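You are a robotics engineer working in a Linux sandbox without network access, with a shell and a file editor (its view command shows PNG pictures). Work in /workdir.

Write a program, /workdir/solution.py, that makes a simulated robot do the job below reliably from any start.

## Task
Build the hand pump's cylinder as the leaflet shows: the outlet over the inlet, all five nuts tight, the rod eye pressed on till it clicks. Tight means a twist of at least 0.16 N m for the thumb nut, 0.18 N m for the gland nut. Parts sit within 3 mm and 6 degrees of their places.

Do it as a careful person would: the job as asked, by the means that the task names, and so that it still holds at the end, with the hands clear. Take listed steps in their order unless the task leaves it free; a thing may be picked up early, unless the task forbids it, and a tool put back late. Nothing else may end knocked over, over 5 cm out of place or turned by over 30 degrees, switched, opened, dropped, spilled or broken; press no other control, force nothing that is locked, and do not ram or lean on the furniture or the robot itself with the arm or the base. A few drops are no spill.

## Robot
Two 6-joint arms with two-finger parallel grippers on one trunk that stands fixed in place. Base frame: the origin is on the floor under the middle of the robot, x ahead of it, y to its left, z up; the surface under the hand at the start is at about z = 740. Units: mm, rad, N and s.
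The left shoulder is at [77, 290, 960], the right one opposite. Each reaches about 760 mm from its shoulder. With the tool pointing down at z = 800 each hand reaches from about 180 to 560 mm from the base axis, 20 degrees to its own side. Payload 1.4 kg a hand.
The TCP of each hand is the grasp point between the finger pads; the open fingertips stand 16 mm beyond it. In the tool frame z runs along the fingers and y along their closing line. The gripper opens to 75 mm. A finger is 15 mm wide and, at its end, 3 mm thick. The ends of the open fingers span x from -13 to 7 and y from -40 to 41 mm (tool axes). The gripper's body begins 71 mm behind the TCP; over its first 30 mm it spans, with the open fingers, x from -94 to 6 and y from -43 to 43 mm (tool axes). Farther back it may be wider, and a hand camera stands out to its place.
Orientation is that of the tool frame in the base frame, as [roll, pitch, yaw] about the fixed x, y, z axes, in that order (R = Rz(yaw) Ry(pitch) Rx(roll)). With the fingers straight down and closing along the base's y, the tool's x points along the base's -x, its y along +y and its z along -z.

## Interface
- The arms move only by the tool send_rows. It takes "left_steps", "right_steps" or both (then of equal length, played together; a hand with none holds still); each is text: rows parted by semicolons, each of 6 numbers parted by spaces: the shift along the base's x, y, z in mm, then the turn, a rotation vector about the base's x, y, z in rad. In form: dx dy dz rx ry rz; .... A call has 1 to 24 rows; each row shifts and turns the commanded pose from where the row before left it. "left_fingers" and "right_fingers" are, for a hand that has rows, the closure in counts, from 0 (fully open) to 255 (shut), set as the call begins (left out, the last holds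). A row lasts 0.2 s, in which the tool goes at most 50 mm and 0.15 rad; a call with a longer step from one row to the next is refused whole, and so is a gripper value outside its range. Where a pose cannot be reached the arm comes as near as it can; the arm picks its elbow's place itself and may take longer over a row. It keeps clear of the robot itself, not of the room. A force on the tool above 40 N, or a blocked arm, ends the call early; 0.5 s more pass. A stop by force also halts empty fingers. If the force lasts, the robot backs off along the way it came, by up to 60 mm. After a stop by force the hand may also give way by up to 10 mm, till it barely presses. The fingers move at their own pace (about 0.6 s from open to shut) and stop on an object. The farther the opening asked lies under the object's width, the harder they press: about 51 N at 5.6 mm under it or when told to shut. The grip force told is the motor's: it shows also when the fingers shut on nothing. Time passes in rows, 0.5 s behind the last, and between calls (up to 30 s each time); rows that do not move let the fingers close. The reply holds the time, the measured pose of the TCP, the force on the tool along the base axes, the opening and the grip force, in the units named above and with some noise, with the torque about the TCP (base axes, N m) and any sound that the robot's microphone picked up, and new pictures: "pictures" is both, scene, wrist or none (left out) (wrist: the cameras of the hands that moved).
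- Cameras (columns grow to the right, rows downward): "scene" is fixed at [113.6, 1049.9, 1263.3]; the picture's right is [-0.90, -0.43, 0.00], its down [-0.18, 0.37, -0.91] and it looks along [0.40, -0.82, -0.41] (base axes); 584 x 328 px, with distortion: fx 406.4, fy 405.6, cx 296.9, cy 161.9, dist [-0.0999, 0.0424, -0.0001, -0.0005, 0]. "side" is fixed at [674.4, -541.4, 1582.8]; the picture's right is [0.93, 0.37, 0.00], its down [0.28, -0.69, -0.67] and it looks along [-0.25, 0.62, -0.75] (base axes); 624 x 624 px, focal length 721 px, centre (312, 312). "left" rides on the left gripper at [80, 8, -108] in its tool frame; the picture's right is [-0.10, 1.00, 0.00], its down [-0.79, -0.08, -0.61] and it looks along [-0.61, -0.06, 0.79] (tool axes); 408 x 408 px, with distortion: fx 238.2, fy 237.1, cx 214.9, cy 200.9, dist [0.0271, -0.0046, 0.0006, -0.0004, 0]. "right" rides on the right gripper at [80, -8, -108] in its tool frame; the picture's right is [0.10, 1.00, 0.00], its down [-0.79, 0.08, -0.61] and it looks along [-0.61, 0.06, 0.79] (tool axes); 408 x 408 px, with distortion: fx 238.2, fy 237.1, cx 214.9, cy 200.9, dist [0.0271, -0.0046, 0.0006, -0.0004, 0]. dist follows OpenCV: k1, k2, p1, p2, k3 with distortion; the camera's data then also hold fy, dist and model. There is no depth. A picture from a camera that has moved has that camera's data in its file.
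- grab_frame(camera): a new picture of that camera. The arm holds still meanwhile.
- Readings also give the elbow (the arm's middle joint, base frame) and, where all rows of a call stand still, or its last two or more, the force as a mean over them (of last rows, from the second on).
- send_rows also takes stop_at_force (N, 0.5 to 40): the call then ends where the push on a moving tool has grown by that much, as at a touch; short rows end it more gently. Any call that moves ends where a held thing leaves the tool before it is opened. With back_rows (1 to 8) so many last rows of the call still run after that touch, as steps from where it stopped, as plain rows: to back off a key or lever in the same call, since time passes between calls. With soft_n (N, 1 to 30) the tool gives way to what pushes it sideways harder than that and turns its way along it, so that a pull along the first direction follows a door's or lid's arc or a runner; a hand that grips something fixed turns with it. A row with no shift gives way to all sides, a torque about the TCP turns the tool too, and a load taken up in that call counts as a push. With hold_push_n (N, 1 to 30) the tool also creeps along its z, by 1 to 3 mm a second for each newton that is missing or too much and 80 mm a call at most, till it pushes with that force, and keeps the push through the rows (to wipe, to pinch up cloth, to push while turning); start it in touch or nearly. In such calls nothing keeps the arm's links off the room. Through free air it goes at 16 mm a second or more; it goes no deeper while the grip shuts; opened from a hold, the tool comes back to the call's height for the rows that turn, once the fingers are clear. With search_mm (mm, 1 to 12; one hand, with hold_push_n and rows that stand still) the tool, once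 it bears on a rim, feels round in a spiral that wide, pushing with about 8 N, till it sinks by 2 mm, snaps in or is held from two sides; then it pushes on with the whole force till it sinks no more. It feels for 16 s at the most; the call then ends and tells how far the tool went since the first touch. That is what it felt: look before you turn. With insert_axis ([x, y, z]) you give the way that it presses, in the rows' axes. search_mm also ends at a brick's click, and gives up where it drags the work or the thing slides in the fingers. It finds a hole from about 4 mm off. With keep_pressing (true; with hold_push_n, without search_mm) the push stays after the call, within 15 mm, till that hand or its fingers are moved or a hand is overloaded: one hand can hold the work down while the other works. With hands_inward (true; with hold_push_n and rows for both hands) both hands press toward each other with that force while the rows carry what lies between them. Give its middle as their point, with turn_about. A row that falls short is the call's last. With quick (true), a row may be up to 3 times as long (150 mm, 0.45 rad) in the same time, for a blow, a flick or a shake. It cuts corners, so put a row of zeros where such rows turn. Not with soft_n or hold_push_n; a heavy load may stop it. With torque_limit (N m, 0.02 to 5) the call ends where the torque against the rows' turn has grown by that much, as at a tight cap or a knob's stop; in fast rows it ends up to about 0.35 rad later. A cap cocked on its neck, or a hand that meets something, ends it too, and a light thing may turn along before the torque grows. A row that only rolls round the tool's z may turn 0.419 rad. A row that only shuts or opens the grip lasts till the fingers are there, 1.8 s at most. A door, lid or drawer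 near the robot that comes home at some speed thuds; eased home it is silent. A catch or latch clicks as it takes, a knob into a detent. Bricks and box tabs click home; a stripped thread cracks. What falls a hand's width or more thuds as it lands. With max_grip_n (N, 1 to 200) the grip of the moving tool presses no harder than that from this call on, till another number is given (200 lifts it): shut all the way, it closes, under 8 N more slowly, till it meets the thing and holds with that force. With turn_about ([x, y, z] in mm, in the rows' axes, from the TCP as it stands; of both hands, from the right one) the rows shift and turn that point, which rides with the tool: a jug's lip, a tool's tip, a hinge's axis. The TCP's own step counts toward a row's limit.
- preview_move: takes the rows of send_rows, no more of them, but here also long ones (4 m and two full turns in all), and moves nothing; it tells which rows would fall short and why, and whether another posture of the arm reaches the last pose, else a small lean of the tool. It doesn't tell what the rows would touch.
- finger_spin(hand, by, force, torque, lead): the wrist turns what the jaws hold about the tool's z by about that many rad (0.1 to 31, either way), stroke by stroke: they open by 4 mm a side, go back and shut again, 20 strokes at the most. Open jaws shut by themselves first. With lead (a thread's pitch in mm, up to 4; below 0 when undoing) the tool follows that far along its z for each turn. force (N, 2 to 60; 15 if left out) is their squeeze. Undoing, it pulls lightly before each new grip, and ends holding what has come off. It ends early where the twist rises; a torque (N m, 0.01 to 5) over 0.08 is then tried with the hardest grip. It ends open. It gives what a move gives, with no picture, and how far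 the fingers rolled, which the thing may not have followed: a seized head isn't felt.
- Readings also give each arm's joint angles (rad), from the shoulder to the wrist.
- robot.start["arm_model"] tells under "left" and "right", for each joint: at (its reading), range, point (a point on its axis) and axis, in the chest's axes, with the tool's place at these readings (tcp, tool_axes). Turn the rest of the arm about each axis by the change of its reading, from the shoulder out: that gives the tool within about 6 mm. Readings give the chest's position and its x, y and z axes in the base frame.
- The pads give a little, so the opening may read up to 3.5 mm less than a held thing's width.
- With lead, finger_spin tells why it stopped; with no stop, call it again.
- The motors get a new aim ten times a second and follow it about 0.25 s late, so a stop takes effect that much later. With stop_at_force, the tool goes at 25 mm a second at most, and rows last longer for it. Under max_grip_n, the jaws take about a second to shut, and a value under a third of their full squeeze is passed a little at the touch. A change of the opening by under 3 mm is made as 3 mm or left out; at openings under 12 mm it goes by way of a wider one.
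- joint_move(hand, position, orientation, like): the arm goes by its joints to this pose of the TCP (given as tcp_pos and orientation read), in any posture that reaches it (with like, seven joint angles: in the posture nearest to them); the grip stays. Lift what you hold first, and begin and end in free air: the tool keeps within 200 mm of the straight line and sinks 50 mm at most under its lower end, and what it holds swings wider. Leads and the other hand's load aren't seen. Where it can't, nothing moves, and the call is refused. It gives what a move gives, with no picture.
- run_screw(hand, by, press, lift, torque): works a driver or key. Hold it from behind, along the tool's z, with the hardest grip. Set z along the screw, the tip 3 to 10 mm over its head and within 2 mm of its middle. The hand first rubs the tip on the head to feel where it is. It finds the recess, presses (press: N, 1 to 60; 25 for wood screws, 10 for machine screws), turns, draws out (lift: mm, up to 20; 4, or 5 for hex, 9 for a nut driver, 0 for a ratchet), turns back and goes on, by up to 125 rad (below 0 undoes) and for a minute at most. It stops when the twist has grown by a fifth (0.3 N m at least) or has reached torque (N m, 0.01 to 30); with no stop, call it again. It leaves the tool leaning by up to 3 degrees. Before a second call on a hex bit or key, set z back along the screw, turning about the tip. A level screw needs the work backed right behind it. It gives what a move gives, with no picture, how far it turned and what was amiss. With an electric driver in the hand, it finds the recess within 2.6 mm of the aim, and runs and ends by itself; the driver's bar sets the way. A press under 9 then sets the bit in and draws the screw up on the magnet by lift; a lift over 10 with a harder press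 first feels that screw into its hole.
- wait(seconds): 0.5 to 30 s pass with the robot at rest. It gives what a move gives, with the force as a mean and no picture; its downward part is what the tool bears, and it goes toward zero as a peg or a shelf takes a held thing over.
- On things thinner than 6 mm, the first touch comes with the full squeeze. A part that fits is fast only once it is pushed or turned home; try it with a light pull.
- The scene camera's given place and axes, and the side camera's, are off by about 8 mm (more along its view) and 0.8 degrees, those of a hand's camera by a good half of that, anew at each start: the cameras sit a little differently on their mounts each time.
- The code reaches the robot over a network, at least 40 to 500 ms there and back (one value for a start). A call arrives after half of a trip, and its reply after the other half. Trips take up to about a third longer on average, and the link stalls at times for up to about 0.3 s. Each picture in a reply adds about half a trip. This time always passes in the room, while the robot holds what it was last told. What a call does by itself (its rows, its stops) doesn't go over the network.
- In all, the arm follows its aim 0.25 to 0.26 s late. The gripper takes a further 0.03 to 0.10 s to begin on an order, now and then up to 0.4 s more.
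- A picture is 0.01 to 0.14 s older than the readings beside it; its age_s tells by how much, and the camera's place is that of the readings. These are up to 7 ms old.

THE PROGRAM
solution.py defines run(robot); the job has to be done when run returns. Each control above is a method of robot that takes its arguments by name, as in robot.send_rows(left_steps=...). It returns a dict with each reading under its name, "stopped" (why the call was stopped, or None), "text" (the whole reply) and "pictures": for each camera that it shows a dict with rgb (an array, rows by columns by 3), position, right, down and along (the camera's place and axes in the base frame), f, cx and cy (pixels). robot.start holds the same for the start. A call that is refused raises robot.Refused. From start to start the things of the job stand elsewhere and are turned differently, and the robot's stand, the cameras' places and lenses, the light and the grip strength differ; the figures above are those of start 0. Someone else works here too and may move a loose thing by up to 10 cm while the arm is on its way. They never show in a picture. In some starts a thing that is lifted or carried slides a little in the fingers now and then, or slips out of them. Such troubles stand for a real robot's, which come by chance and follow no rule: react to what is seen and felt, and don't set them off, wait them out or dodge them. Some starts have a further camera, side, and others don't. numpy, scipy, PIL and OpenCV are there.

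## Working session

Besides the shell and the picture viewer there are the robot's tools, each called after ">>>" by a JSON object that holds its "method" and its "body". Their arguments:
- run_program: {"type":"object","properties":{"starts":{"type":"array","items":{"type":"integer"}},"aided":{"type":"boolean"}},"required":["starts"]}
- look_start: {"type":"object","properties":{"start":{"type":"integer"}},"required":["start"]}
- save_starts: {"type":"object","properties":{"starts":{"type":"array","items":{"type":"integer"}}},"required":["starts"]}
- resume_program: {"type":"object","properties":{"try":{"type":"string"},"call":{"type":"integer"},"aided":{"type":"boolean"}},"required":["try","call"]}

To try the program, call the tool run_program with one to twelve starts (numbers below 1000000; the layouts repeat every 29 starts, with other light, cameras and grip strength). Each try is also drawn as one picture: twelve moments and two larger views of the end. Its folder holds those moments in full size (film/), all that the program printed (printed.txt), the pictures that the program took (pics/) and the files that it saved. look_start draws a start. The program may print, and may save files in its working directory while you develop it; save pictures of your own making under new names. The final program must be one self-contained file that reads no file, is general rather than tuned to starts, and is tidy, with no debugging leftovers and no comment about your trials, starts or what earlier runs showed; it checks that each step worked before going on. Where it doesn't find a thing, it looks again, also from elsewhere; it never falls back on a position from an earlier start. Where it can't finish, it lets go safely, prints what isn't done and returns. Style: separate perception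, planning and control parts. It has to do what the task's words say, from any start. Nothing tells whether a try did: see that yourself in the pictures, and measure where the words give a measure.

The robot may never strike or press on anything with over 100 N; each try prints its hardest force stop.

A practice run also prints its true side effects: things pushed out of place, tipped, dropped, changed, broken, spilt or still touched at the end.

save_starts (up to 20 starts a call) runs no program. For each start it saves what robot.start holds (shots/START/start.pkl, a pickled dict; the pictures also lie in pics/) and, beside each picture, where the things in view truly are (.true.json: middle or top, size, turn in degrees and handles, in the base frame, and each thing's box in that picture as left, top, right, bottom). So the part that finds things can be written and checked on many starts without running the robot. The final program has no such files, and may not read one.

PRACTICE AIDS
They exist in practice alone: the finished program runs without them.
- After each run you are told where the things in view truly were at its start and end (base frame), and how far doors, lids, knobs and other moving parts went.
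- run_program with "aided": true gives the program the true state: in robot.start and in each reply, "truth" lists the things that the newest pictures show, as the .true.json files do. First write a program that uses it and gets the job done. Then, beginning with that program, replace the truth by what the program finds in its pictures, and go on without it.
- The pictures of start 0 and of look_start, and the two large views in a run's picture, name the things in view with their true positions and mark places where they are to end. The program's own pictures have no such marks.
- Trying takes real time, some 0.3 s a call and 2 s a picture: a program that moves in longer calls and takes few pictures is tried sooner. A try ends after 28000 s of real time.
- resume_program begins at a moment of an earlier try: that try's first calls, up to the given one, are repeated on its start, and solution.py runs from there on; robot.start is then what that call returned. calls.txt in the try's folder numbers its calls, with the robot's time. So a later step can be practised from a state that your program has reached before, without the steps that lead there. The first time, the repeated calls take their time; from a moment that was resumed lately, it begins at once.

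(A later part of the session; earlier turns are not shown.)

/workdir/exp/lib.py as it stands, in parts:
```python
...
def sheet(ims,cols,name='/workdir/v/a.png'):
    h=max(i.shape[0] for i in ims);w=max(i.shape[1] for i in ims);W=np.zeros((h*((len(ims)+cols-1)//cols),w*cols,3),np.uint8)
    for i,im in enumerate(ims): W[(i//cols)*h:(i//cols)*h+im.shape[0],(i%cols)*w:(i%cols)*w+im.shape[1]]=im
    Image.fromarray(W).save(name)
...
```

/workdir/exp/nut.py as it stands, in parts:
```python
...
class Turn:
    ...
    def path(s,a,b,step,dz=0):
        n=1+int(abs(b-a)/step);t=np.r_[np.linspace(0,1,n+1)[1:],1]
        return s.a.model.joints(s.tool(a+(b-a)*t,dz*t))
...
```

```bash
cd /workdir; cat src/e_plan.py src/f_control.py src/g_task.py
```

```text
# ======================================================================================
# Planning: clearance, paths and grasps
# ======================================================================================

# How a part is taken: the point between the pads (y > 0: by its wall), its width there, how far
# the fingertips go past that point, the squeeze, and the angles between its axis and the fingers.
Grip = namedtuple("Grip", "point width depth squeeze angles")
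UP_TO_50 = (0, 10, 20, 30, 38, 44, 50)
GRIPS = {
    "ball": Grip((0, 0, 9.3), 19, 4.5, 25, UP_TO_50),
    "barrel seal": Grip((0, 25.7, 2), 5.4, 3.0, 15, UP_TO_50),
    "barrel": Grip((0, 0, 108), 54, 7, 45, (20, 30, 40, 50, 60, 70, 80)),
    "piston": Grip((0, 0, 135), 10, 10, 50, (10, 20, 30, 40, 50, 60, 70)),
    "disc": Grip((0, 0, 2), 38, 3.0, 12, UP_TO_50),
    "head": Grip((0, 0, 28.5), 20, 8, 60, UP_TO_50),
    "thumb nut": Grip((0, 0, 9.5), 22, 5.5, 35, UP_TO_50),
    "gland seal": Grip((0, 0, 2.5), 20, 2.5, 12, UP_TO_50),
    "gland nut": Grip((0, 0, 10), 29, 6.5, 35, UP_TO_50),
    "buffer": Grip((0, 0, 5.5), 24, 3.5, 18, UP_TO_50),
    "eye": Grip((0, 0, 9), 18, 6, 50, UP_TO_50),
}
AZIMUTHS = np.radians(np.arange(-180, 180, 10.0))
STAND = [block((-200, 170), (-440, 440), (0, 862)), block((-200, 95), (-150, 150), (0, 955))] + [
    Tube(74, -200, 40, frame=pose(arm_base(hand))) for hand in SIDE]
JOINT_MARGIN = 0.035  # kept from the limits, for the commands that lead the joints
TRAVEL_MARGIN = 12.0

Grasp = namedtuple("Grasp", "hand tool hold opening cost")  # hold: the part's pose in the tool frame


class NoWay(Exception):
    """A step cannot be planned or did not work."""


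def link_spheres(hand, q):
    """Spheres along the arm's links, for each row of joint angles."""
    points = chain(hand, q)[0]
    t = np.linspace(0, 1, 6)[:, None]
    centres = np.concatenate([points[..., a, None, :] * (1 - t) + points[..., a + 1, None, :] * t
                              for a in (2, 3)], -2)
    return centres, np.full(centres.shape[-2], 45.0)


class Planner:
    """Works on the world's model alone; it moves nothing."""

    def __init__(self, world):
        self.world, self.random = world, np.random.default_rng(1)
        self.fixtures = []  # solids in the base frame, such as the leaflet
        self.table = None  # the outline of the table's top

    def joints(self, hand, T):
        return self.world.arms[hand].joints(T)

    def obstacle_distance(self, points, skip):
        distance = np.min([points[:, 2] - TABLE] + [solid.distance(points) for solid in self.fixtures], 0)
        for thing in self.world.things:
            if thing not in skip:
                T = self.world.pose_of(thing)
                extent = apply(T, thing.surface)
                near = ((points > extent.min(0) - 45) & (points < extent.max(0) + 45)).all(1).nonzero()[0]
                local = apply(inverse(T), points[near])
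                distance[near] = np.min([distance[near]] + [s.distance(local) for s in thing.shapes], 0)
        return distance

    def robot_distance(self, hand, centres, radii):
        """The least distance of spheres from the trunk and from the other arm, less a safety gap."""
        other = next(name for name in SIDE if name != hand)
        parts = link_spheres(other, self.world.readings[other].joints)[0]
        palm = apply(self.world.pose_of(other), [[0, 0, -10], [-44, 0, -70], [40, 0, -115], [-44, 0, -140]])
        gaps = norm(centres[..., None, :] - np.vstack([parts, palm])).min(-1) - 85
        trunk = np.min([part.distance(centres.reshape(-1, 3)) for part in STAND], 0).reshape(gaps.shape)
        return (np.minimum(gaps, trunk) - radii).min(-1)

    def clearance(self, hand, q, width, skip=(), carried=None):
        """For each row of joint angles, how far hand, arm and carried points stay from all else.

        The fingertips may come close to what lies under them.
        """
        q = np.atleast_2d(q)
        spheres, tools = hand_spheres(hand, width), self.world.arms[hand].tool(q)
        skip = list(skip) + self.world.held_by(hand)
        if carried is not None:
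            spheres = np.vstack([spheres, np.c_[carried, np.zeros(len(carried))]])
        links, link_radii = link_spheres(hand, q)
        centres = np.concatenate([apply(tools, spheres[:, :3]), links], 1)
        radii = np.r_[spheres[:, 3], link_radii]
        gaps = self.obstacle_distance(centres.reshape(-1, 3), skip).reshape(len(q), -1) - radii
        tips = np.flatnonzero(spheres[:, 2] > 5)
        raised = self.obstacle_distance(centres[:, tips].reshape(-1, 3) + 6 * EZ, skip).reshape(len(q), -1)
        gaps[:, tips] = np.where(gaps[:, tips] > 0.2, raised, gaps[:, tips] - 0.2)
        coarse = np.r_[0, np.flatnonzero(radii > 15), np.flatnonzero(radii == 6)[::3]]
        return np.minimum(gaps.min(1), self.robot_distance(hand, centres[:, coarse], radii[coarse]))

    def carried(self, hand):
        held = self.world.held_by(hand)
        return apply(held[0].local, held[0].surface) if held else None

    def route(self, hand, start, goal, width):
        """Joint angles to pass through from start to goal, clear of everything."""
        carried = self.carried(hand)
        ends = np.minimum(self.clearance(hand, [start, goal], width, carried=carried) - 1, TRAVEL_MARGIN)

        def sweep(a, b):
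            return abs(b - a) @ [500, 450, 400, 250, 220, 70]

        def is_clear(a, b):
            q = a + np.linspace(0, 1, 2 + int(sweep(a, b) / 18))[:, None] * (b - a)
            needed = np.minimum(np.minimum(ends[0] + 0.05 * sweep(start, q), ends[1] + 0.05 * sweep(goal, q)),
                                TRAVEL_MARGIN)
            return (self.clearance(hand, q, width, carried=carried) >= needed).all()

        nodes, known = np.array([start, goal]), {}
        for scatter in (0.0, 0.12, 0.25, 0.4, 0.6):
            if scatter:
                t = self.random.choice([0, 0, 0.3, 0.5, 0.7, 1, 1], (60, 1))
                new = start + t * (goal - start) + scatter * self.random.normal([0, -0.8, 0, 0, 0, 0], 0.7, (60, 6))
                new = new[joint_room(new) > JOINT_MARGIN]
                nodes = np.vstack([nodes, new[self.clearance(hand, new, width, carried=carried) > 20][:20]])
            lengths = sweep(nodes[:, None], nodes[None]) + 40
            for _ in range(60):
                for (i, j), clear in known.items():
                    lengths[i, j] = lengths[j, i] = lengths[i, j] if clear else np.inf
                before = shortest_path(lengths, indices=1, return_predecessors=True)[1]
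                if before[0] < 0:
                    break
                order = [0]
                while order[-1] != 1:
                    order.append(before[order[-1]])
                for leg in zip(order, order[1:]):
                    if leg not in known:
                        known[leg] = is_clear(*nodes[list(leg)])
                    if not known[leg]:
                        break
                else:
                    return nodes[order]
        raise NoWay(f"no clear path for the {hand} arm")

    def column_cost(self, hand, tools, rise, width, skip=(), least=1.5):
        """The cost of coming straight down to each tool pose from so far above; infinite if it cannot."""
        q = self.joints(hand, shifted(tools[:, None], np.array([0, 0.15, 0.45, 1])[:, None] * rise * EZ))
        room, cost = joint_room(q).min(1), np.full(len(tools), np.inf)
        able = np.flatnonzero(room > JOINT_MARGIN)
        if len(able):
            gap = self.clearance(hand, q[able].reshape(-1, 6), width, skip).reshape(len(able), -1).min(1)
            awkward = 0.5 * abs(q[able, 0, 4] - np.pi / 2) + 0.15 * abs(q[able, 0, 5])
            price = 3 * np.exp(-room[able] / 0.06) + 6 * np.exp(-np.maximum(gap, 0) / 3.5) + awkward
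            cost[able] = np.where(gap > least, price, np.inf)
        return cost

    def floor_under(self, point):
        """The height of the table or of the board at a point."""
        local = apply(inverse(self.world.pose_of(self.world.the("board"))), point)
        return TABLE + BOARD_TOP * (abs(local[..., :2]) < [115, 95]).all(-1)

    def grasps(self, hand, thing, angles, T=None, skip=()):
        """The ways to take a thing (as it lies, or at T) with the fingers at these angles to its axis."""
        grip, T = GRIPS[thing.kind], self.world.pose_of(thing) if T is None else T
        level = np.arctan2(T[2, 1], T[2, 0]) if T[2, 2] < 0.99 else 0.0
        azimuth, angle = (a.ravel() for a in np.meshgrid(AZIMUTHS + level, np.radians(angles)))
        R = axes(T) @ tool_axes(azimuth, angle)
        points = apply(T, about(EZ, azimuth) @ np.array(grip.point, float))
        usable = (R[:, 2, 2] < -0.1) & (abs(R[:, 2, 1]) < 0.2)
        R, points = R[usable], points[usable]
        along = -0.5 - np.clip(R[:, 2, 0] / 0.5, -1, 1) * (4 if grip.depth < 4 else 1.5)
        corner = np.minimum(*((x - along) * R[:, 2, 0] for x in FINGER[0, 1:3])) - 3 * abs(R[:, 2, 1])
        depth = np.minimum(grip.depth, (points[:, 2] + corner - self.floor_under(points) - 0.8) / -R[:, 2, 2])
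        tools = pose(points, R) @ pose(np.c_[-along, 0 * along, depth - 16])
        found = []
        for spare, price in ((14, 0.0), (7, 0.7)):
            opening = min(grip.width + spare, 75)
            cost = self.column_cost(hand, tools, 35, opening, [thing, *skip]) + price + 0.6 * (1 + R[:, 2, 2])
            found += [Grasp(hand, tools[i], inverse(tools[i]) @ T, opening, cost[i])
                      for i in np.flatnonzero(np.isfinite(cost) & (depth > 0))]
        return sorted(found, key=lambda grasp: grasp.cost)

    def placings(self, kind, hold, goal):
        """The tool poses that put a held part at the goal, or as good as there."""
        if kind == "ball":
            centre = apply(hold, SHAPES[kind][0].centre)
            R = tool_axes(AZIMUTHS[:, None], np.radians([-10, 0, 15, 30])).reshape(-1, 3, 3)
            return pose(apply(goal, SHAPES[kind][0].centre), R) @ pose(-centre)
        spins = np.zeros(1) if kind == "head" and goal[2, 3] > TABLE + 20 else AZIMUTHS
        return pose(origin(goal), about(EZ, spins) @ axes(goal)) @ inverse(hold)


# ======================================================================================
# Control: moving a soft arm whose joints stick
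# ======================================================================================

STIFFNESS = np.array([80.0, 80.0, 80.0, 40.0, 10.0, 10.0])  # N m per rad between command and reading
SHAKE = np.array([0.009, 0.026, 0.024, 0.018, 0.018, 0.017])  # just enough to free each joint


def read_pose(reply, hand):
    return pose(reply[hand + "_tcp_pos"], Rotation.from_euler("xyz", reply[hand + "_orientation"]).as_matrix())


def row_lengths(hand, q, speed, spin):
    """How many rows each step of a joint path takes at so many mm and rad a row."""
    T = forward(hand, q)
    turns = turn_vector(axes(T[1:]) @ np.swapaxes(axes(T[:-1]), -1, -2))
    return np.maximum(norm(np.diff(origin(T), axis=0)) / speed, norm(turns) / spin)


def paced(hand, corners, speed, spin=0.125):
    """One set of joint angles a row along a path, easing out at its end."""
    q = np.vstack([np.linspace(a, b, 6, endpoint=False) for a, b in zip(corners, corners[1:])] + [corners[-1]])
    done = np.r_[0, np.cumsum(np.maximum(row_lengths(hand, q, speed, spin), norm(np.diff(q, axis=0)) / 0.2) + 1e-9)]
    left, step = [0.0], min(1.0, 2.5 / speed)
    while left[-1] + step < done[-1]:
        left.append(left[-1] + step)
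        step = min(1.0, 2.5 * step)
    return np.stack([np.interp(done[-1] - np.array(left[::-1]), done, joint) for joint in q.T], -1)


class Arm:
    """Drives one arm. Each command leads the wanted joint angles by the friction learnt so far."""

    def __init__(self, robot, world, hand):
        self.robot, self.world, self.hand, self.model = robot, world, hand, world.arms[hand]
        self.lead = np.array([[-6, -22, -18, -13, -13, -13], [6, 17, 15, 13, 13, 13]]) / 1000
        self.way, self.aim, self.view = np.ones(6), read_pose(robot.start, hand), None
        self.take(robot.start)

    def take(self, reply):
        measured = read_pose(reply, self.hand)
        if "commanded pose is now the measured" in reply.get("text", ""):
            self.aim = measured
        q = joints_for(self.hand, measured)
        self.lag = np.nan_to_num(joints_for(self.hand, self.aim) - q)
        self.reply, self.width = reply, reply[self.hand + "_grip_width"]
        reading = Reading(q, np.tanh(self.lag / 0.005), self.width)
        self.world.note(self.hand, reading)
        if self.hand in (reply.get("pictures") or {}):
            self.view = View(self.hand, reply["pictures"][self.hand], reading)

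    def tool(self):
        return self.world.pose_of(self.hand)

    def joints(self):
        reading = self.world.readings[self.hand]
        return reading.joints + self.model.values[self.model.BACKLASH] * reading.slack

    def send(self, commands, opening=None, look=False, **options):
        """Sends joint commands, one a row; gives why the robot stopped, if it did."""
        commands = np.clip(commands, JOINT_LOW, JOINT_HIGH)
        commands[:, 2] = np.maximum(commands[:, 2], 0.3)
        poses, stride = [self.aim], 3 if options.get("quick") else 1
        for T in forward(self.hand, commands):
            step = motion_between(poses[-1], T)
            count = 1 + int(max(norm(step[:3]) / 49, norm(step[3:]) / 0.148) / stride)
            poses += list(nudged(poses[-1], np.arange(1, count + 1)[:, None] / count * step))
        if opening is not None:
            options[self.hand + "_fingers"] = int(np.clip(round(255 * (1 - opening / 75)), 0, 255))
        for first in range(1, len(poses), 24):
            rows, aim = [], self.aim
            for T in poses[first:first + 24]:
                step = motion_between(aim, T)  # the robot keeps 0.1 mm and 0.01 degree of each step
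                step = np.r_[step[:3].round(1), np.radians(np.degrees(step[3:]).round(2))]
                rows.append(" ".join(f"{value:.7f}" for value in step))
                aim = nudged(aim, step)
            pictures = "wrist" if look and first + 24 >= len(poses) else "none"
            reply = self.robot.send_rows(**{self.hand + "_steps": ";".join(rows)}, pictures=pictures, **options)
            self.aim = aim
            self.take(reply)
            stopped = reply["stopped"]
            if "out of reach" in reply["text"]:
                self.hold_here()
                stopped = "out of reach"
            if stopped:
                if look:
                    self.take(self.robot.send_rows(**{self.hand + "_steps": "0 0 0 0 0 0"}, pictures="wrist"))
                return stopped
        return None

    def hold_here(self):
        """Makes the measured pose the commanded one."""
        self.aim = read_pose(self.reply, self.hand)
        self.take(self.robot.joint_move(hand=self.hand, position=list(origin(self.aim)),
                                        orientation=list(self.reply[self.hand + "_orientation"])))

    def led(self, path):
        """The commands for a joint path, and how far each joint has run since it last reversed."""
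        way, furthest, run, commands = self.way, self.joints(), np.zeros(6), []
        for q in path:
            ahead = (q - furthest) * way
            reverses = ahead < -0.002
            run = np.where(reverses, -ahead, run + np.maximum(ahead, 0))
            way, furthest = np.where(reverses, -way, way), np.where(reverses | (ahead > 0), q, furthest)
            lead = np.where(way > 0, self.lead[1], self.lead[0])
            commands.append(q + lead - self.model.values[self.model.BACKLASH] * way)
        self.way = way
        return np.array(commands), run

    def drive(self, path, free=True, look=False, force=0.0, **options):
        """Runs along a joint path, bearing down with a force. On a free way it learns the friction."""
        commands, run = self.led(path)
        commands -= force * jacobian(self.hand, path[-1])[2] / 1000 / STIFFNESS
        stopped = self.send(np.vstack([commands] + [commands[-1:]] * look), look=look, **options)
        side, joint = (self.way > 0).astype(int), np.arange(6)
        surprise = self.lag - self.lead[side, joint]
        if free and not stopped and abs(surprise).max() < 0.02:
            self.lead[side, joint] += 0.4 * np.clip(surprise, -0.008, 0.008) * (run > 0.012)
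        return stopped

    def straight(self, T):
        """The joint angles along the straight line to a pose; at a limit the tool leans instead."""
        motion = motion_between(self.tool(), T)
        steps = np.linspace(0, 1, 2 + int(norm(motion[:3]) / 8 + norm(motion[3:]) / 0.08))
        poses = nudged(self.tool(), steps[:, None] * motion)
        q = self.model.joints(poses)
        for k in np.flatnonzero(joint_room(q) < 0.005):
            q[k] = self.model.nearest_joints(poses[k], q[k - 1] if k else self.joints())
        return q

    def line(self, T, speed=12.0, **options):
        return self.drive(paced(self.hand, self.straight(T), speed), **options)

    def rise(self, height, speed=12.0, **options):
        return self.line(shifted(self.tool(), height * EZ), speed, **options)

    def poise(self, T, onward, **options):
        """Comes to a pose with each joint already running the way that the move onward needs."""
        q = self.model.joints(T)
        ahead = self.model.joints(onward) - q
        way = np.where(abs(ahead) > 0.006, np.sign(ahead), [1, 1, -1, 1, 1, 1])
        run_up = way * [0.013, 0.016, 0.016, 0.02, 0.024, 0.02]
        return self.drive(q - np.array([1, 1, 0.6, 0.25, 0])[:, None] * run_up, **options)

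    def set_grip(self, opening, squeeze=None, look=False):
        options = {} if squeeze is None else {"max_grip_n": squeeze}
        self.send(joints_for(self.hand, self.aim)[None], opening, look, **options)

    def look(self):
        """A picture from where the hand is, learnt from; gives the fits."""
        self.send(joints_for(self.hand, self.aim)[None], look=True)
        return self.world.observe(self.view)

    def press(self, poses, force, shake=0.0, **options):
        """Commands poses, one a row, with a force added, and shakes the joints so that they yield."""
        q = self.model.joints(np.asarray(poses))
        push = jacobian(self.hand, q[-1])[:3].T @ force / 1000 / STIFFNESS
        swing = (-1.0) ** np.arange(len(q))[:, None] * np.minimum(1, np.arange(len(q))[::-1] / 3)[:, None]
        self.way = np.where(push != 0, np.sign(push), self.way)
        return self.send(q + push + self.lead.mean(0) + shake * swing * SHAKE * [1, 1, -1, 1, 1, 1], **options)


# ======================================================================================
# The task
# ======================================================================================

HOVER = 32.0


class Hands:
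    """Taking, carrying and letting go, with either arm."""

    def __init__(self, robot):
        self.robot, self.world = robot, World(MOUNTS)
        self.planner = Planner(self.world)
        self.arms = {hand: Arm(robot, self.world, hand) for hand in SIDE}

    def travel_to(self, hand, q, **options):
        arm = self.arms[hand]
        corners = self.planner.route(hand, arm.joints(), q, max(arm.width, options.get("opening") or 0))
        stopped = arm.drive(paced(hand, corners, 38.0), **options)
        if stopped:
            raise NoWay(f"the {hand} arm was stopped on its way: {stopped}")

    def travel(self, hand, T, **options):
        self.travel_to(hand, self.planner.joints(hand, T), **options)

    def park(self, hand):
        point = arm_base(hand) + about(EZ, 0.35 * SIDE[hand]) @ [200, 0, 10]
        self.travel(hand, pose(point, tool_axes(0.35 * SIDE[hand])))

    def descend(self, arm, goal, start, tolerance, attempts=3, look=False):
        """Comes down to goal() from so far above, and again from there until it is near enough."""
        bias = np.zeros(3)
        for attempt in range(attempts):
            arm.poise(shifted(goal(), bias + start * EZ), shifted(goal(), bias))
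            arm.line(shifted(goal(), bias), 6.0, look=look)
            if look:
                self.world.observe(arm.view)
            miss = origin(arm.tool()) - origin(goal())
            if max(norm(miss[:2]), abs(miss[2]) - 0.6) < tolerance * (1 + attempt / attempts) or attempt == attempts - 1:
                return miss
            bias -= np.clip(miss, -2, 2) / (attempt + 2)
            arm.rise(start)

    def take(self, thing, grasp):
        arm, world, grip = self.arms[grasp.hand], self.world, GRIPS[thing.kind]

        def goal():
            return world.pose_of(thing) @ inverse(grasp.hold)

        world.loosen(thing, [1.5, 1.5, 0])
        self.travel(grasp.hand, shifted(goal(), HOVER * EZ), opening=grasp.opening, look=True)
        fit = world.observe(arm.view, fingers=True)[thing]
        print("  hover", thing.kind, fit and (fit.quality.round(2), fit.surprise.round(1)))
        miss = self.descend(arm, goal, 22, 1.6)
        hold = inverse(arm.tool()) @ world.pose_of(thing)
        arm.set_grip(0, grip.squeeze)
        print("  miss", miss, "width", arm.width)
        axis = unit(hold[:3, 2] * [1, 0, 1])
        hold = pose(origin(hold), turn_between(hold[:3, 2], axis) @ axes(hold))
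        hold[1, 3] = grasp.hold[1, 3]
        world.place(thing, hold, [0.7, 0.4, 0.6], 0.012, 0.012, carrier=grasp.hand)
        arm.rise(HOVER, 8.0, look=True)
        fit = world.observe(arm.view)[thing]
        print("  held", fit and (fit.quality.round(2), fit.surprise.round(1)), motion_between(hold, thing.local), arm.width)

    def choose(self, thing, goals, rise, hands=tuple(SIDE), angles=None):
        """The best grasp and the placing that goes with it, among goals with their prices."""
        best, grip = (np.inf, None, None), GRIPS[thing.kind]
        for hand in hands:
            seen = set()
            for grasp in self.planner.grasps(hand, thing, angles or grip.angles):
                key = (grasp.hold[:3, 2 if thing.kind != "head" else 0] * 20).round().tobytes(), round(grasp.hold[2, 2], 2)
                if key in seen or grasp.cost > best[0]:
                    continue
                seen.add(key)
                for goal, price in goals:
                    tools = self.planner.placings(thing.kind, grasp.hold, goal)
                    cost = self.planner.column_cost(hand, tools, rise - goal[2, 3], grip.width + 5, [thing])
                    cost += grasp.cost + price
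                    if cost.min() < best[0]:
                        best = cost.min(), grasp, tools[cost.argmin()] @ grasp.hold
        return best
```

```bash
cd /workdir; for f in exp/lib.py exp/dev.py exp/ins.py exp/nut.py exp/mock.py exp/x1.py exp/x2.py shim.sh solution.py exp/dims.py; do echo "#### $f"; cat $f; done; cat runs/026_start26/printed.txt | head -80
```

```text
#### exp/lib.py
import sys,pickle,glob,time,json,os
for _f in sorted(glob.glob('/workdir/src/*.py')): exec(compile(open(_f).read(),_f,'exec'))
from PIL import Image
np.set_printoptions(precision=2,suppress=True,linewidth=170)
NAME={'valve ball':'ball','barrel seal':'barrel seal','clear barrel':'barrel','pump piston':'piston','valve disc':'disc','cylinder head':'head','gland seal':'gland seal','rubber buffer':'buffer','thumb nut':'thumb nut','gland nut':'gland nut','rod eye':'eye','cylinder foot':'foot','parts board':'board'}
def true_things(truth):
    out=[]
    for t in truth:
        k=NAME.get(t['name'])
        if not k: continue
        T=pose([*t['centre'][:2],t['foot_top_z'][0]],about(EZ,np.radians(t['yaw'])))
        if k=='board': T[2,3]=740
        if k in('foot','head'): T=T@pose([-12.5,0,0])
        if not any(o[0]==k and norm(origin(o[1])-origin(T))<.1 for o in out): out.append((k,T,t))
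    return out
def shot_truth(s): return true_things([t for f in glob.glob(f'/workdir/shots/{s}/pics/*.true.json') for t in json.load(open(f))['things']])
def sheet(ims,cols,name='/workdir/v/a.png'):
    h=max(i.shape[0] for i in ims);w=max(i.shape[1] for i in ims);W=np.zeros((h*((len(ims)+cols-1)//cols),w*cols,3),np.uint8)
    for i,im in enumerate(ims): W[(i//cols)*h:(i//cols)*h+im.shape[0],(i%cols)*w:(i%cols)*w+im.shape[1]]=im
    Image.fromarray(W).save(name)
def overlay(W,v,k=2,gamma=.7,fingers=True):
    im=cv2.resize((255*(v.rgb/255.)**gamma).astype(np.uint8),None,fx=k,fy=k,interpolation=cv2.INTER_CUBIC);cam=W.camera_of(v)
    for t in W.things+[v.hand]*fingers:
        o=W.outline(v,t.shapes if t!=v.hand else [FingerPair(v.reading.width)],W.pose_of(t),t)
        for u in v.pixels(cam,o.points): cv2.circle(im,tuple((((u+.5)*k-.5)*16).astype(int)),10,(0,255,0),-1,cv2.LINE_AA,4)
    return im
def read_pose(o,h): return pose(o[h+'_tcp_pos'],Rotation.from_euler('xyz',o[h+'_orientation']).as_matrix())
#### exp/dev.py
from lib import *
import lib
class Spy:
    """counts calls, logs replies, reports unusual text"""
    def __init__(s,robot): s.r=robot;s.start=robot.start;s.n=0;s.Refused=robot.Refused;s.truth=[];s.clock=0
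    def __getattr__(s,name):
        f=getattr(s.r,name)
        def call(**k):
            o=f(**k);s.n+=1;s.clock=o.get('clock',s.clock)
            if o.get('truth'): s.truth=true_things(o['truth'])
            extra=[l for l in o['text'].split('\n') if l and not l.startswith(('left_','right_','chest','clock','stops so','left joints allow','right joints allow','truth'))]
            if extra: print(f'[{s.n}]',' | '.join(extra)[:330])
            return o
        return call
def save(job,name):
    spy=job.robot;job.robot=None
    for a in job.arms.values(): a.robot=None;a.reply={k:v for k,v in a.reply.items() if k!='pictures'}
    pickle.dump((spy.n,job),open(f'ck_{name}.pkl','wb'));job.robot=spy
    for a in job.arms.values(): a.robot=spy
    print(f'== checkpoint {name} call {spy.n} t={spy.clock}')
def load(robot,path):
    n,job=pickle.load(open(path,'rb'));job.robot=Spy(robot);job.robot.n=n
    for a in job.arms.values(): a.robot=job.robot
    for t in job.world.things: t.shapes,t.surface=SHAPES[t.kind],SURFACE[t.kind]
    return job
def tell(job,*kinds):
    T=job.robot.truth
    for k,P,t in T:
        if k in kinds: print('   true',k,t['centre'],'z',t['foot_top_z'],'tilt',t['tilt'],'yaw',t['yaw'])
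def snap(job,hand,name): Image.fromarray(overlay(job.world,job.arms[hand].view)).save(f'o_{name}.png')
def boot(robot,cls=None):
    spy=Spy(robot);job=(cls or Hands)(spy);W=job.world;rng=np.random.default_rng(0)
    for k,T,t in true_things(robot.start['truth']):
        if t['tilt'] or k=='eye': continue
        W.add(k,T,[1.5,1.5,.3],.002,.02)
    for h in SIDE:
        a=job.arms[h];W.observe(a.view,True);s=SIDE[h]
        for hd,r,z,pitch,roll,lean in [(-.9,300,970,-.2,0,0),(-.5,330,985,.25,.9,0),(-.2,300,960,-.1,-1.2,.2),(.1,290,960,-.3,.3,-.3),(-.6,330,965,0,0,.4),(-.4,300,960,-.2,1.4,0)]:
            p=arm_base(h)*[1,1,0]+about(EZ,hd*s)@[r,0,z];q=job.planner.joints(h,pose(p,about(about(EZ,hd*s)@EX,lean*s)@tool_axes(hd*s,pitch,roll*s)))
            q=np.clip(q,JOINT_LOW+.04,JOINT_HIGH-.04)
            if h=='left' and hd==-.9: job.park('right')
            job.travel_to(h,q,look=True);W.observe(a.view,True)
        job.park(h)
    return job
def state(a,tag=''):
    r=a.reply;h=a.hand
    print(f'  {tag} t={r["clock"]} tool',origin(a.tool()),'lag',(a.lag*1e3).round(),'F',np.array(r[h+'_force']),'w',a.width)
def rel_of(job,th):
    W=job.world;T=inverse(W.pose_of(W.the('foot')))@W.pose_of(th);return np.r_[origin(T),np.degrees(T[:2,2])]
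def brief(job,*kinds):
    T=job.robot.truth;return ' | '.join(f"{k} {[int(v) for v in t['centre']]} z{int(t['foot_top_z'][0])} tilt{t['tilt']}" for k,P,t in T if k in kinds)
def loose_look(job,a,th):
    job.world.loosen(th,.3,.01);a.look()

def resync(a):
    r=a.reply;o=a.robot.joint_move(hand=a.hand,position=list(r[a.hand+'_tcp_pos']),orientation=list(r[a.hand+'_orientation']));a.aim=read_pose(r,a.hand);a.take(o)
def near(job,kind,p):
    T=[(norm(origin(P)[:2]-p[:2]),t) for k,P,t in job.robot.truth if k==kind]
    if not T: return None
    t=min(T,key=lambda x:x[0])[1];return f"{[int(v) for v in t['centre']]} z{int(t['foot_top_z'][0])} tilt{t['tilt']} yaw{t['yaw']}"
#### exp/ins.py
from dev import *
class Ins:
    def __init__(s,job,th,hand,goal):
        s.job,s.W,s.th,s.a=job,job.world,th,job.arms[hand];s.F=s.W.the('foot');s.rel=inverse(s.W.pose_of(s.F))@goal;s.bias=np.zeros(3)
    def tool(s,z):
        T=s.rel.copy();T[2,3]=z;return s.W.pose_of(s.F)@T@inverse(s.th.local)
    def z(s): return rel_of(s.job,s.th)[2]
    def say(s,tag): print(' ',tag,s.a.reply[s.a.hand+'_force'],rel_of(s.job,s.th),near(s.job,s.th.kind,origin(s.W.pose_of(s.th))))
    def look(s,loose=True):
        if loose: s.W.loosen(s.th,.15,.005,.005)
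        s.a.look()
    def above(s,z):
        s.job.travel(s.a.hand,s.tool(z),look=True);s.W.observe(s.a.view)
    def enter(s,entry,deep=3.5):
        a=s.a
        for attempt in range(7):
            dry=attempt==0
            a.poise(shifted(s.tool(entry+11),s.bias),shifted(s.tool(entry),s.bias))
            z=entry+2 if dry else entry-deep
            a.line(shifted(s.tool(z),s.bias),5,free=dry);s.look(not dry);s.say(f'enter{attempt}')
            miss=origin(a.tool())-origin(s.tool(z))
            if dry: s.bias=-.5*miss
            elif s.z()<entry-deep/2: return True
            else:
                a.press([s.tool(s.z()-1)]*6,-4*EZ,1);s.look();s.say('press')
                if s.z()<entry-deep/2: return True
            a.line(s.tool(entry+11),6,free=False)
    def wander(s,force,radius):
        t=np.linspace(0,1,22);ang=np.random.uniform(0,6.3)+np.arange(22)*1.0;r=(.5+(radius-.5)*t)*(t<1)
        T=shifted(s.tool(s.z()-1.5),np.c_[r*np.cos(ang),r*np.sin(ang),0*r])
        s.a.drive(s.a.model.joints(T),free=False,force=force);s.look();s.say('wander')
    def enter2(s,entry,deep=3):
        a=s.a;a.poise(s.tool(entry+11),s.tool(entry));a.line(s.tool(entry+.5),5,free=False);s.look();s.say('touch')
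        for k in range(5):
            s.wander(1.5,2.2+.4*k)
            if s.z()<entry-deep/2: return True
    def push(s,goal,most=25):
        force,step=0,8
        while s.z()>goal+.8 and force<most:
            z=s.z();to=max(z-step,goal-1)
            s.a.press([s.tool(h) for h in np.r_[np.linspace(z,to,5),to]],-force*EZ,1);s.look();s.say(f'push f={force:.0f} to={to:.1f}')
            short=s.z()-to
            force=max(0,force+np.clip(.5*short+1.5*(z-s.z()<1),-5,5));step=np.clip(2*(z-s.z()),2,20)
    def release(s,seat,up):
        th,a=s.th,s.a;a.line(a.tool(),free=False);a.set_grip(GRIPS[th.kind].width+7);T=s.rel.copy();T[2,3]=seat
        s.W.place(th,T,[.4,.4,1.5],.006,.02,carrier=s.F);a.rise(up,8,look=True);f=s.W.observe(a.view)[th];print(' released',f and f.quality,rel_of(s.job,th),brief(s.job,th.kind,'foot'))
def fetch(job,kind,z,top,hands=('left',),angles=None,at=(0,0),th=None):
    W=job.world;th=th or W.the(kind);c,g,goal=job.choose(th,[(W.pose_of(W.the('foot'))@pose([*at,z]),0)],TABLE+top,hands,angles)
    print(kind,round(c,2),'pitch',np.degrees(np.arccos(min(1,-g.hold[2,2]))).round(),origin(g.hold));job.take(th,g);return Ins(job,th,g.hand,goal)
#### exp/nut.py
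from ins import *
class Turn:
    def __init__(s,job,nut,hand='left'):
        s.job,s.W,s.nut,s.a=job,job.world,nut,job.arms[hand];s.grip=GRIPS[nut.kind];best=None
        for pitch in np.radians([0,10,20]):
            s.pitch=pitch;psi=heading(hand,origin(s.W.pose_of(nut)))+np.radians(np.arange(-130,131,5.))
            q=job.planner.joints(hand,s.tool(psi));ok=joint_room(q)>.04
            ok[ok]=job.planner.clearance(hand,q[ok],s.grip.width+9,[nut])>3
            runs=[list(g) for k,g in itertools.groupby(range(len(ok)),ok.__getitem__) if k];r=max(runs,key=len,default=[0])
            if best is None or len(r)>best[0]+3: best=len(r),pitch,psi[r[-1]],psi[r[0]]
        _,s.pitch,s.hi,s.lo=best
    def tool(s,psi,dz=0):
        p=apply(s.W.pose_of(s.nut),s.grip.point)+np.asarray(dz)[...,None]*EZ
        return pose(p,tool_axes(psi,s.pitch))@pose([.5,0,s.grip.depth-17])
    def path(s,a,b,step,dz=0):
        n=1+int(abs(b-a)/step);t=np.r_[np.linspace(0,1,n+1)[1:],1]
        return s.a.model.joints(s.tool(a+(b-a)*t,dz*t))
    def say(s,tag):
        a=s.a;h=a.hand;p=origin(s.W.pose_of(s.nut));c=apply(a.tool(),[-.5,0,17-s.grip.depth])-apply(s.W.pose_of(s.nut),s.grip.point)
        print(f'  {tag} t={a.reply["clock"]} off',c.round(1),'lag56',(a.lag[4:]*1e3).round(),'tau6',round(float(jacobian(h,a.joints())[:,5]@np.r_[np.array(a.reply[h+'_force'])/1000,a.reply[h+'_wrist_torque']]),3),'F',a.reply[h+'_force'],'Tz',a.reply[h+'_wrist_torque'][2],'w',a.width,near(s.job,s.nut.kind,p) if a.reply.get('pictures') else '')
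    def stroke(s,grip,force=0,step=.4,look=True,**o):
        a=s.a;c,_=a.led(s.path(s.hi,s.lo,step,-(s.hi-s.lo)/6.28));c-=force*jacobian(a.hand,c[-1])[2]/1000/STIFFNESS
        st=a.send(np.vstack([joints_for(a.hand,a.aim),c]),0,look,quick=step>.14,max_grip_n=grip,**o)
        if look: s.W.loosen(s.nut,[0,0,.6]);s.W.observe(a.view)
        return st
    def back(s):
        a=s.a;lo=s.psi();c,_=a.led(s.path(lo,s.hi,.4));a.send(np.vstack([joints_for(a.hand,a.aim),c]),s.grip.width+9,quick=True)
    def psi(s):
        y=s.a.tool()[:3,1];return s.hi+wrap(np.arctan2(y[1],y[0])-np.pi/2-s.hi+2.5)-2.5
    def go(s):
        s.job.travel(s.a.hand,s.tool(s.hi,48),opening=s.grip.width+9,look=True);s.W.observe(s.a.view);s.job.descend(s.a,lambda:s.tool(s.hi),25,1)
#### exp/mock.py
"""kinematic stand-in for the robot; no pictures"""
from lib import *
import lib
class Refused(Exception): pass
class Mock:
    Refused=Refused
    def __init__(s,n):
        s.start=pickle.load(open(f'/workdir/shots/{n}/start.pkl','rb'));s.start['truth']=[t for k,T,t in shot_truth(n)]
        s.aim={h:read_pose(s.start,h) for h in SIDE};s.q={h:joints_for(h,s.aim[h]) for h in SIDE};s.w={h:75. for h in SIDE};s.t=0;s.pics=0;s.calls=0
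        s.d=np.array([6,19,16,13,13,13])/1e3;s.held=lambda h:0
    def reply(s,hands=()):
        o=dict(stopped=None,text='',clock=round(s.t,1),pictures={h:s.start['pictures'][h] for h in hands});s.pics+=len(hands);s.calls+=1
        for h in SIDE:
            T=forward(h,s.q[h]);o[h+'_tcp_pos']=origin(T).round(1);o[h+'_orientation']=Rotation.from_matrix(axes(T)).as_euler('xyz').round(3);o[h+'_grip_width']=s.w[h]
            o[h+'_force']=np.zeros(3);o[h+'_wrist_torque']=np.zeros(3)
        return o
    def send_rows(s,pictures='none',**k):
        hs=[h for h in SIDE if h+'_steps' in k]
        for h in hs:
            rows=np.array([[float(v) for v in r.split()] for r in k[h+'_steps'].split(';')]);f=3 if k.get('quick') else 1
            if len(rows)>24 or not np.isfinite(rows).all() or norm(rows[:,:3]).max()>50*f or norm(rows[:,3:]).max()>.15*f: raise Refused(str(rows))
            for r in rows:
                s.aim[h]=nudged(s.aim[h],r);c=joints_for(h,s.aim[h])
                if not np.isfinite(c).all(): print('OUT OF REACH');continue
                s.q[h]=np.clip(s.q[h],c-s.d,c+s.d)
            if h+'_fingers' in k: s.w[h]=max(75*(1-k[h+'_fingers']/255),s.held(h) if k[h+'_fingers']>250 else 0);s.t+=.8
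        s.t+=.2*len(rows)+.8
        return s.reply(hs if pictures!='none' else ())
def blind():
    good=Fit(np.zeros(6),None,None,np.float64(.8),50,np.float64(1))
    World.observe=lambda self,view,fingers=False:{t:good for t in self.things}
    World.measure=lambda self,view,body,least=0:good
    View.__init__=lambda self,hand,picture,reading:self.__dict__.update(hand=hand,reading=reading)
    import dev;dev.snap=lambda *a:None;dev.save=lambda *a:None
if __name__=='__main__':
    import importlib;blind();m=Mock(int(sys.argv[2]));t=time.time();importlib.import_module(sys.argv[1]).run(m);print('robot time',m.t,'calls',m.calls,'pics',m.pics,'cpu',time.time()-t)
#### exp/x1.py
from dev import *
def run(robot):
    job=load(robot,'/workdir/runs/011_start26/ck_ball.pkl');kind='barrel seal'
    W=job.world;th=W.the(kind);F=W.the('foot')
    c,g,goal=job.choose(th,[(W.pose_of(F)@pose([0,0,z]),.08*z) for z in range(90,125,4)],TABLE+180,('left',))
    print(kind,c,g.hand,origin(goal),origin(g.hold));a=job.arms[g.hand]
    job.take(th,g);job.rel=rel=inverse(W.pose_of(F))@goal;tool=lambda:W.pose_of(F)@rel@inverse(th.local)
    up=TABLE+180-goal[2,3]
    job.travel(g.hand,shifted(tool(),up*EZ),look=True);W.observe(a.view)
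    a.poise(shifted(tool(),(up-5)*EZ),tool());a.line(shifted(tool(),15*EZ),10,look=True);W.observe(a.view)
    save(job,'seal_over')
    job.descend(a,tool,15,.35,10,True);tell(job,kind,'foot');print(' est',origin(W.pose_of(th)),origin(W.pose_of(F)),rel_of(job,th))
    a.set_grip(14);a.look();tell(job,kind,'foot')
    a.rise(up,look=True);snap(job,g.hand,kind+'1');tell(job,kind,'foot');save(job,'seal')
#### exp/x2.py
from nut import *
def run(robot):
    job=load(robot,'/workdir/runs/024_start26/ck_pre_tight.pkl');W=job.world;F=W.the('foot');a=job.arms['left']
    a.rise(50)
    s=fetch(job,'gland seal',176,220);s.above(220);s.enter2(206.5,4);a.line(s.tool(175),5,free=False);s.look();s.say('low')
    for f in (2,5):
        a.press([s.tool(s.z()-2)]*5,-f*EZ,1);s.look();s.say(f)
    s.release(s.z(),50);snap(job,'left','a');save(job,'gland_seal')
    s=fetch(job,'gland nut',170,220);s.above(220);s.enter2(206.5,4);a.line(s.tool(182),5,free=False);s.look();s.say('low')
    for f in (0,2,2,5):
        a.press([s.tool(s.z()-4)]*5,-f*EZ,1);s.look();s.say(f)
    s.release(s.z(),50);snap(job,'left','b');save(job,'gland_on')
    nut=s.th;t=Turn(job,nut);t.go()
    for k in range(14):
        st=t.stroke(25,3*(k<2),torque_limit=.12);t.say(f'{k} z={nut.local[2,3]:.1f}');t.back()
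        if st: break
    save(job,'gland_down')
#### shim.sh
#!/bin/sh
printf "import sys\nsys.path.insert(0,'/workdir/exp')\nfrom $1 import run\n" > /workdir/solution.py
#### solution.py
import sys
sys.path.insert(0,'/workdir/exp')
from x2 import run
#### exp/dims.py
from ins import *
from scipy.spatial import cKDTree
def fitdims(cases,make,D):
    """cases: (world,view,thing)"""
    keys=list(D);Ts=[W.pose_of(t) for W,v,t in cases]
    for reach in (4,3,2.5,2,1.5,1.5):
        n=len(keys);H=np.zeros((n+6*len(cases),)*2);b=np.zeros(len(H));S=make(D);S2=[make({**D,k:D[k]+.2}) for k in keys];qs=[]
        for i,(W,v,t) in enumerate(cases):
            T=Ts[i];cam=W.camera_of(v);o=W.outline(v,S,T,t,1.5)
            if len(o.points)<20: continue
            px,nn=v.projected(cam,o);off,w=v.nearest_edges(px,nn,reach);qs.append(np.mean(w*np.exp(-off**2)));w=w/(1+(off/(.3*reach))**2)
            J=(v.flow(cam,o.points,origin(T))*nn[...,None]).sum(1);eye=apply(inverse(T),origin(cam));A=[]
            for s2 in S2:
                P=apply(T,joined(s.edges(eye,.05) for s in s2)[0]);d=P[cKDTree(P).query(o.points)[1]]-o.points;d-=o.directions*(d*o.directions).sum(1)[:,None]
                A.append((J[:,:3]*d).sum(1)/.2)
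            A=np.c_[np.array(A).T,J];ix=np.r_[0:n,n+6*i:n+6*i+6];H[np.ix_(ix,ix)]+=A.T@(A*w[:,None]);b[ix]+=A.T@(w*off)
        H+=np.diag(np.r_[np.ones(n)*.3,np.tile([.3,.3,.3,3e3,3e3,3e3],len(cases))]);x=np.linalg.solve(H,b)
        for i,k in enumerate(keys): D[k]+=x[i]
        Ts=[nudged(T,x[n+6*i:n+6*i+6]) for i,T in enumerate(Ts)]
    sd=np.sqrt(np.diag(np.linalg.inv(H)))
    print({k:f'{v:.2f}±{s:.2f}' for (k,v),s in zip(D.items(),sd)},np.round(qs,2));return Ts
def ck(path,kind,hand='left',i=0):
    j=pickle.load(open('/workdir/runs/'+path,'rb'))[1];return j.world,j.arms[hand].view,j.world.every(kind)[i]
if __name__=='__main__':
    def head(D): return [block((-45,45),(-45,45),(5,D['top'])),Tube(D['br'],D['top'],D['bt'],D['bi']),Tube(D['pr'],45,70,frame=pose(D['pz']*EZ,about(EY,np.pi/2)),rims=(False,True))]+[Tube(D['h'],D['top'],D['top'],frame=pose(p*D['s']/34),rims=(False,True)) for p in ROD_PLACES]
    fitdims([ck('019_start26/ck_head_in.pkl','head'),ck('019_start26/ck_head_in2.pkl','head'),ck('019_start26/ck_head.pkl','head'),ck('012_start26/ck_barrel_seal_held.pkl','head')],head,dict(top=19,br=9.8,bt=35,bi=5.3,pr=5.6,pz=12,h=3.4,s=34))
    def foot(D): return [block((-45,45),(-45,45),(D['b'],D['top'])),Tube(D['br'],D['top'],D['bt'],9.7),Tube(D['pr'],45,70,frame=pose(D['pz']*EZ,about(EY,np.pi/2)),rims=(False,True))]+[Tube(D['r'],D['top'],168,frame=pose(p*D['s']/34)) for p in ROD_PLACES]
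    fitdims([ck(p,'foot') for p in('011_start26/ck_ball.pkl','012_start26/ck_barrel_seal_held.pkl','015_start26/ck_seal_over.pkl','019_start26/ck_disc.pkl','018_start26/ck_piston.pkl','016_start26/ck_barrel_low.pkl')],foot,dict(b=2,top=22.5,br=21.9,bt=44,pr=5.6,pz=12,r=2.8,s=34))
gland seal 0.91 pitch 10.0 [ 1.32  0.   15.96]
  hover gland seal (np.float64(0.92), np.float64(0.1))
  miss [-0.55  0.83  0.21] width 18.6
  held (np.float64(0.85), np.float64(6.8)) [-1.48 -0.   -0.74 -0.    0.    0.  ] 18.6
  touch [-0.2, -1.2, 1.5] [ -1.84   1.65 206.63   0.11   0.14] [376, 242, 950] z948 tilt0 yaw38.0
  wander [2.9, -0.2, 2.6] [ -2.82   0.64 205.96   1.02   0.  ] [374, 243, 949] z947 tilt1 yaw38.0
  wander [-1.7, 1.8, 0.3] [  0.73   1.91 203.62  -0.49   0.3 ] [376, 240, 947] z944 tilt1 yaw38.0
  low [1.6, -0.5, 10.1] [  0.4    2.73 182.09  -0.04  -0.47] [377, 240, 925] z923 tilt1 yaw38.0
  2 [-0.2, 0.1, 3.0] [  0.51   2.52 182.     0.07  -0.5 ] [376, 240, 925] z923 tilt1 yaw38.0
  5 [-0.1, -0.5, 6.4] [  0.47   2.4  181.87   0.06  -0.35] [376, 240, 925] z923 tilt1 yaw38.0
 released 0.814043746928487 [  0.12   0.33 184.39   0.24   0.16] gland seal [376, 240, 925] z923 tilt1 | foot [375, 228, 824] z740 tilt0
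== checkpoint gland_seal call 604 t=1294.2
gland nut 1.39 pitch 10.0 [ 1.75  0.   19.35]
  hover gland nut (np.float64(0.79), np.float64(0.1))
  miss [ 0.4  -0.46  0.88] width 28.4
  held (np.float64(0.81), np.float64(2.1)) [-0.07  0.09 -0.24 -0.    0.01  0.  ] 28.4
  touch [2.4, -0.5, 1.4] [  2.35  -1.76 206.66  -0.01   0.21] [373, 238, 955] z946 tilt3 yaw157.0
  wander [2.4, -1.5, -0.2] [ -2.5   -4.32 202.76  -0.26   1.06] [371, 243, 951] z942 tilt2 yaw157.0
  low [-0.3, 1.0, 12.0] [ -2.55  -4.42 192.89   0.63   0.48] [370, 242, 942] z932 tilt3 yaw157.0
  0 [-1.7, 0.5, 1.6] [ -2.3   -4.57 193.54   0.78   0.15] [371, 242, 942] z932 tilt3 yaw157.0
  2 [-1.2, -0.8, 3.2] [ -1.96  -4.22 193.63   0.81   0.28] [371, 242, 942] z933 tilt2 yaw157.0
  2 [-0.9, 0.3, 2.1] [ -1.76  -3.89 193.63   0.93   0.42] [371, 242, 942] z933 tilt2 yaw157.0
  5 [-2.4, 0.3, 5.4] [ -1.68  -3.83 193.51   0.8    0.68] [371, 242, 942] z933 tilt2 yaw157.0
 released 0.5197116183356626 [ -0.62  -0.47 189.04  -0.11   0.11] gland nut [374, 241, 940] z926 tilt26 | foot [375, 228, 824] z740 tilt0
== checkpoint gland_on call 628 t=1344.1
  0 z=190.4 t=1358.4 off [ 1.1 -1.5 -0.5] lag56 [ -7. -30.] tau6 -0.021 F [1.6, -0.4, 2.2] Tz 0.05 w 28.4 [376, 240, 938] z923 tilt19 yaw-78.0
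  1 z=190.1 t=1369.0 off [ 1.1 -0.9 -0.9] lag56 [-14. -25.] tau6 0.035 F [1.0, -0.6, 3.5] Tz 0.09 w 9.2 [376, 239, 921] z910 tilt8 yaw-157.0
[636] stopped in row 4 (left hand): the torque grew by the amount asked; the commanded pose is now the measured one
  2 z=188.1 t=1376.9 off [ 2.  -1.6  2.6] lag56 [ -0. -56.] tau6 -0.004 F [0.8, -0.2, 1.2] Tz -0.04 w 9.0 [376, 239, 921] z911 tilt6 yaw-158.0
== checkpoint gland_down call 638 t=1378.9
```

View /workdir/start0/pics/000_side.png

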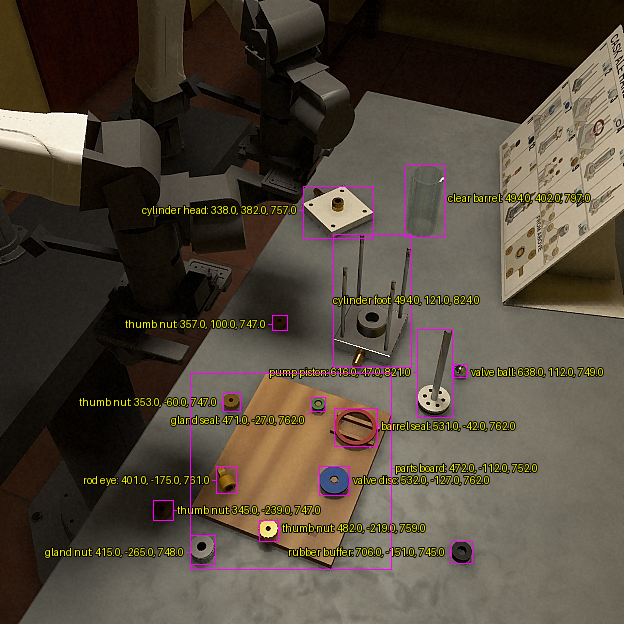

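```bash
cd /workdir; ls runs/026_start26 runs/026_start26/pics | head -80; python3 -c "
import sys;sys.path.insert(0,'exp')
from lib import *
ims=[np.array(Image.open('runs/026_start26/o_a.png').convert('RGB')),np.array(Image.open('runs/026_start26/o_b.png').convert('RGB'))]
sheet(ims,2)"
```

```text
runs/026_start26:
calls.txt
ck_gland_down.pkl
ck_gland_on.pkl
ck_gland_seal.pkl
film
film.png
o_a.png
o_b.png
pics
printed.txt
solution.py

runs/026_start26/pics:
649_left.json
649_left.png
653_left.json
653_left.png
654_left.json
654_left.png
657_left.json
657_left.png
659_left.json
659_left.png
661_left.json
661_left.png
663_left.json
663_left.png
665_left.json
665_left.png
667_left.json
667_left.png
670_left.json
670_left.png
671_left.json
671_left.png
676_left.json
676_left.png
677_left.json
677_left.png
680_left.json
680_left.png
682_left.json
682_left.png
684_left.json
684_left.png
686_left.json
686_left.png
688_left.json
688_left.png
690_left.json
690_left.png
692_left.json
692_left.png
695_left.json
695_left.png
696_left.json
696_left.png
699_left.json
699_left.png
701_left.json
701_left.png
703_left.json
703_left.png
705_left.json
705_left.png
```

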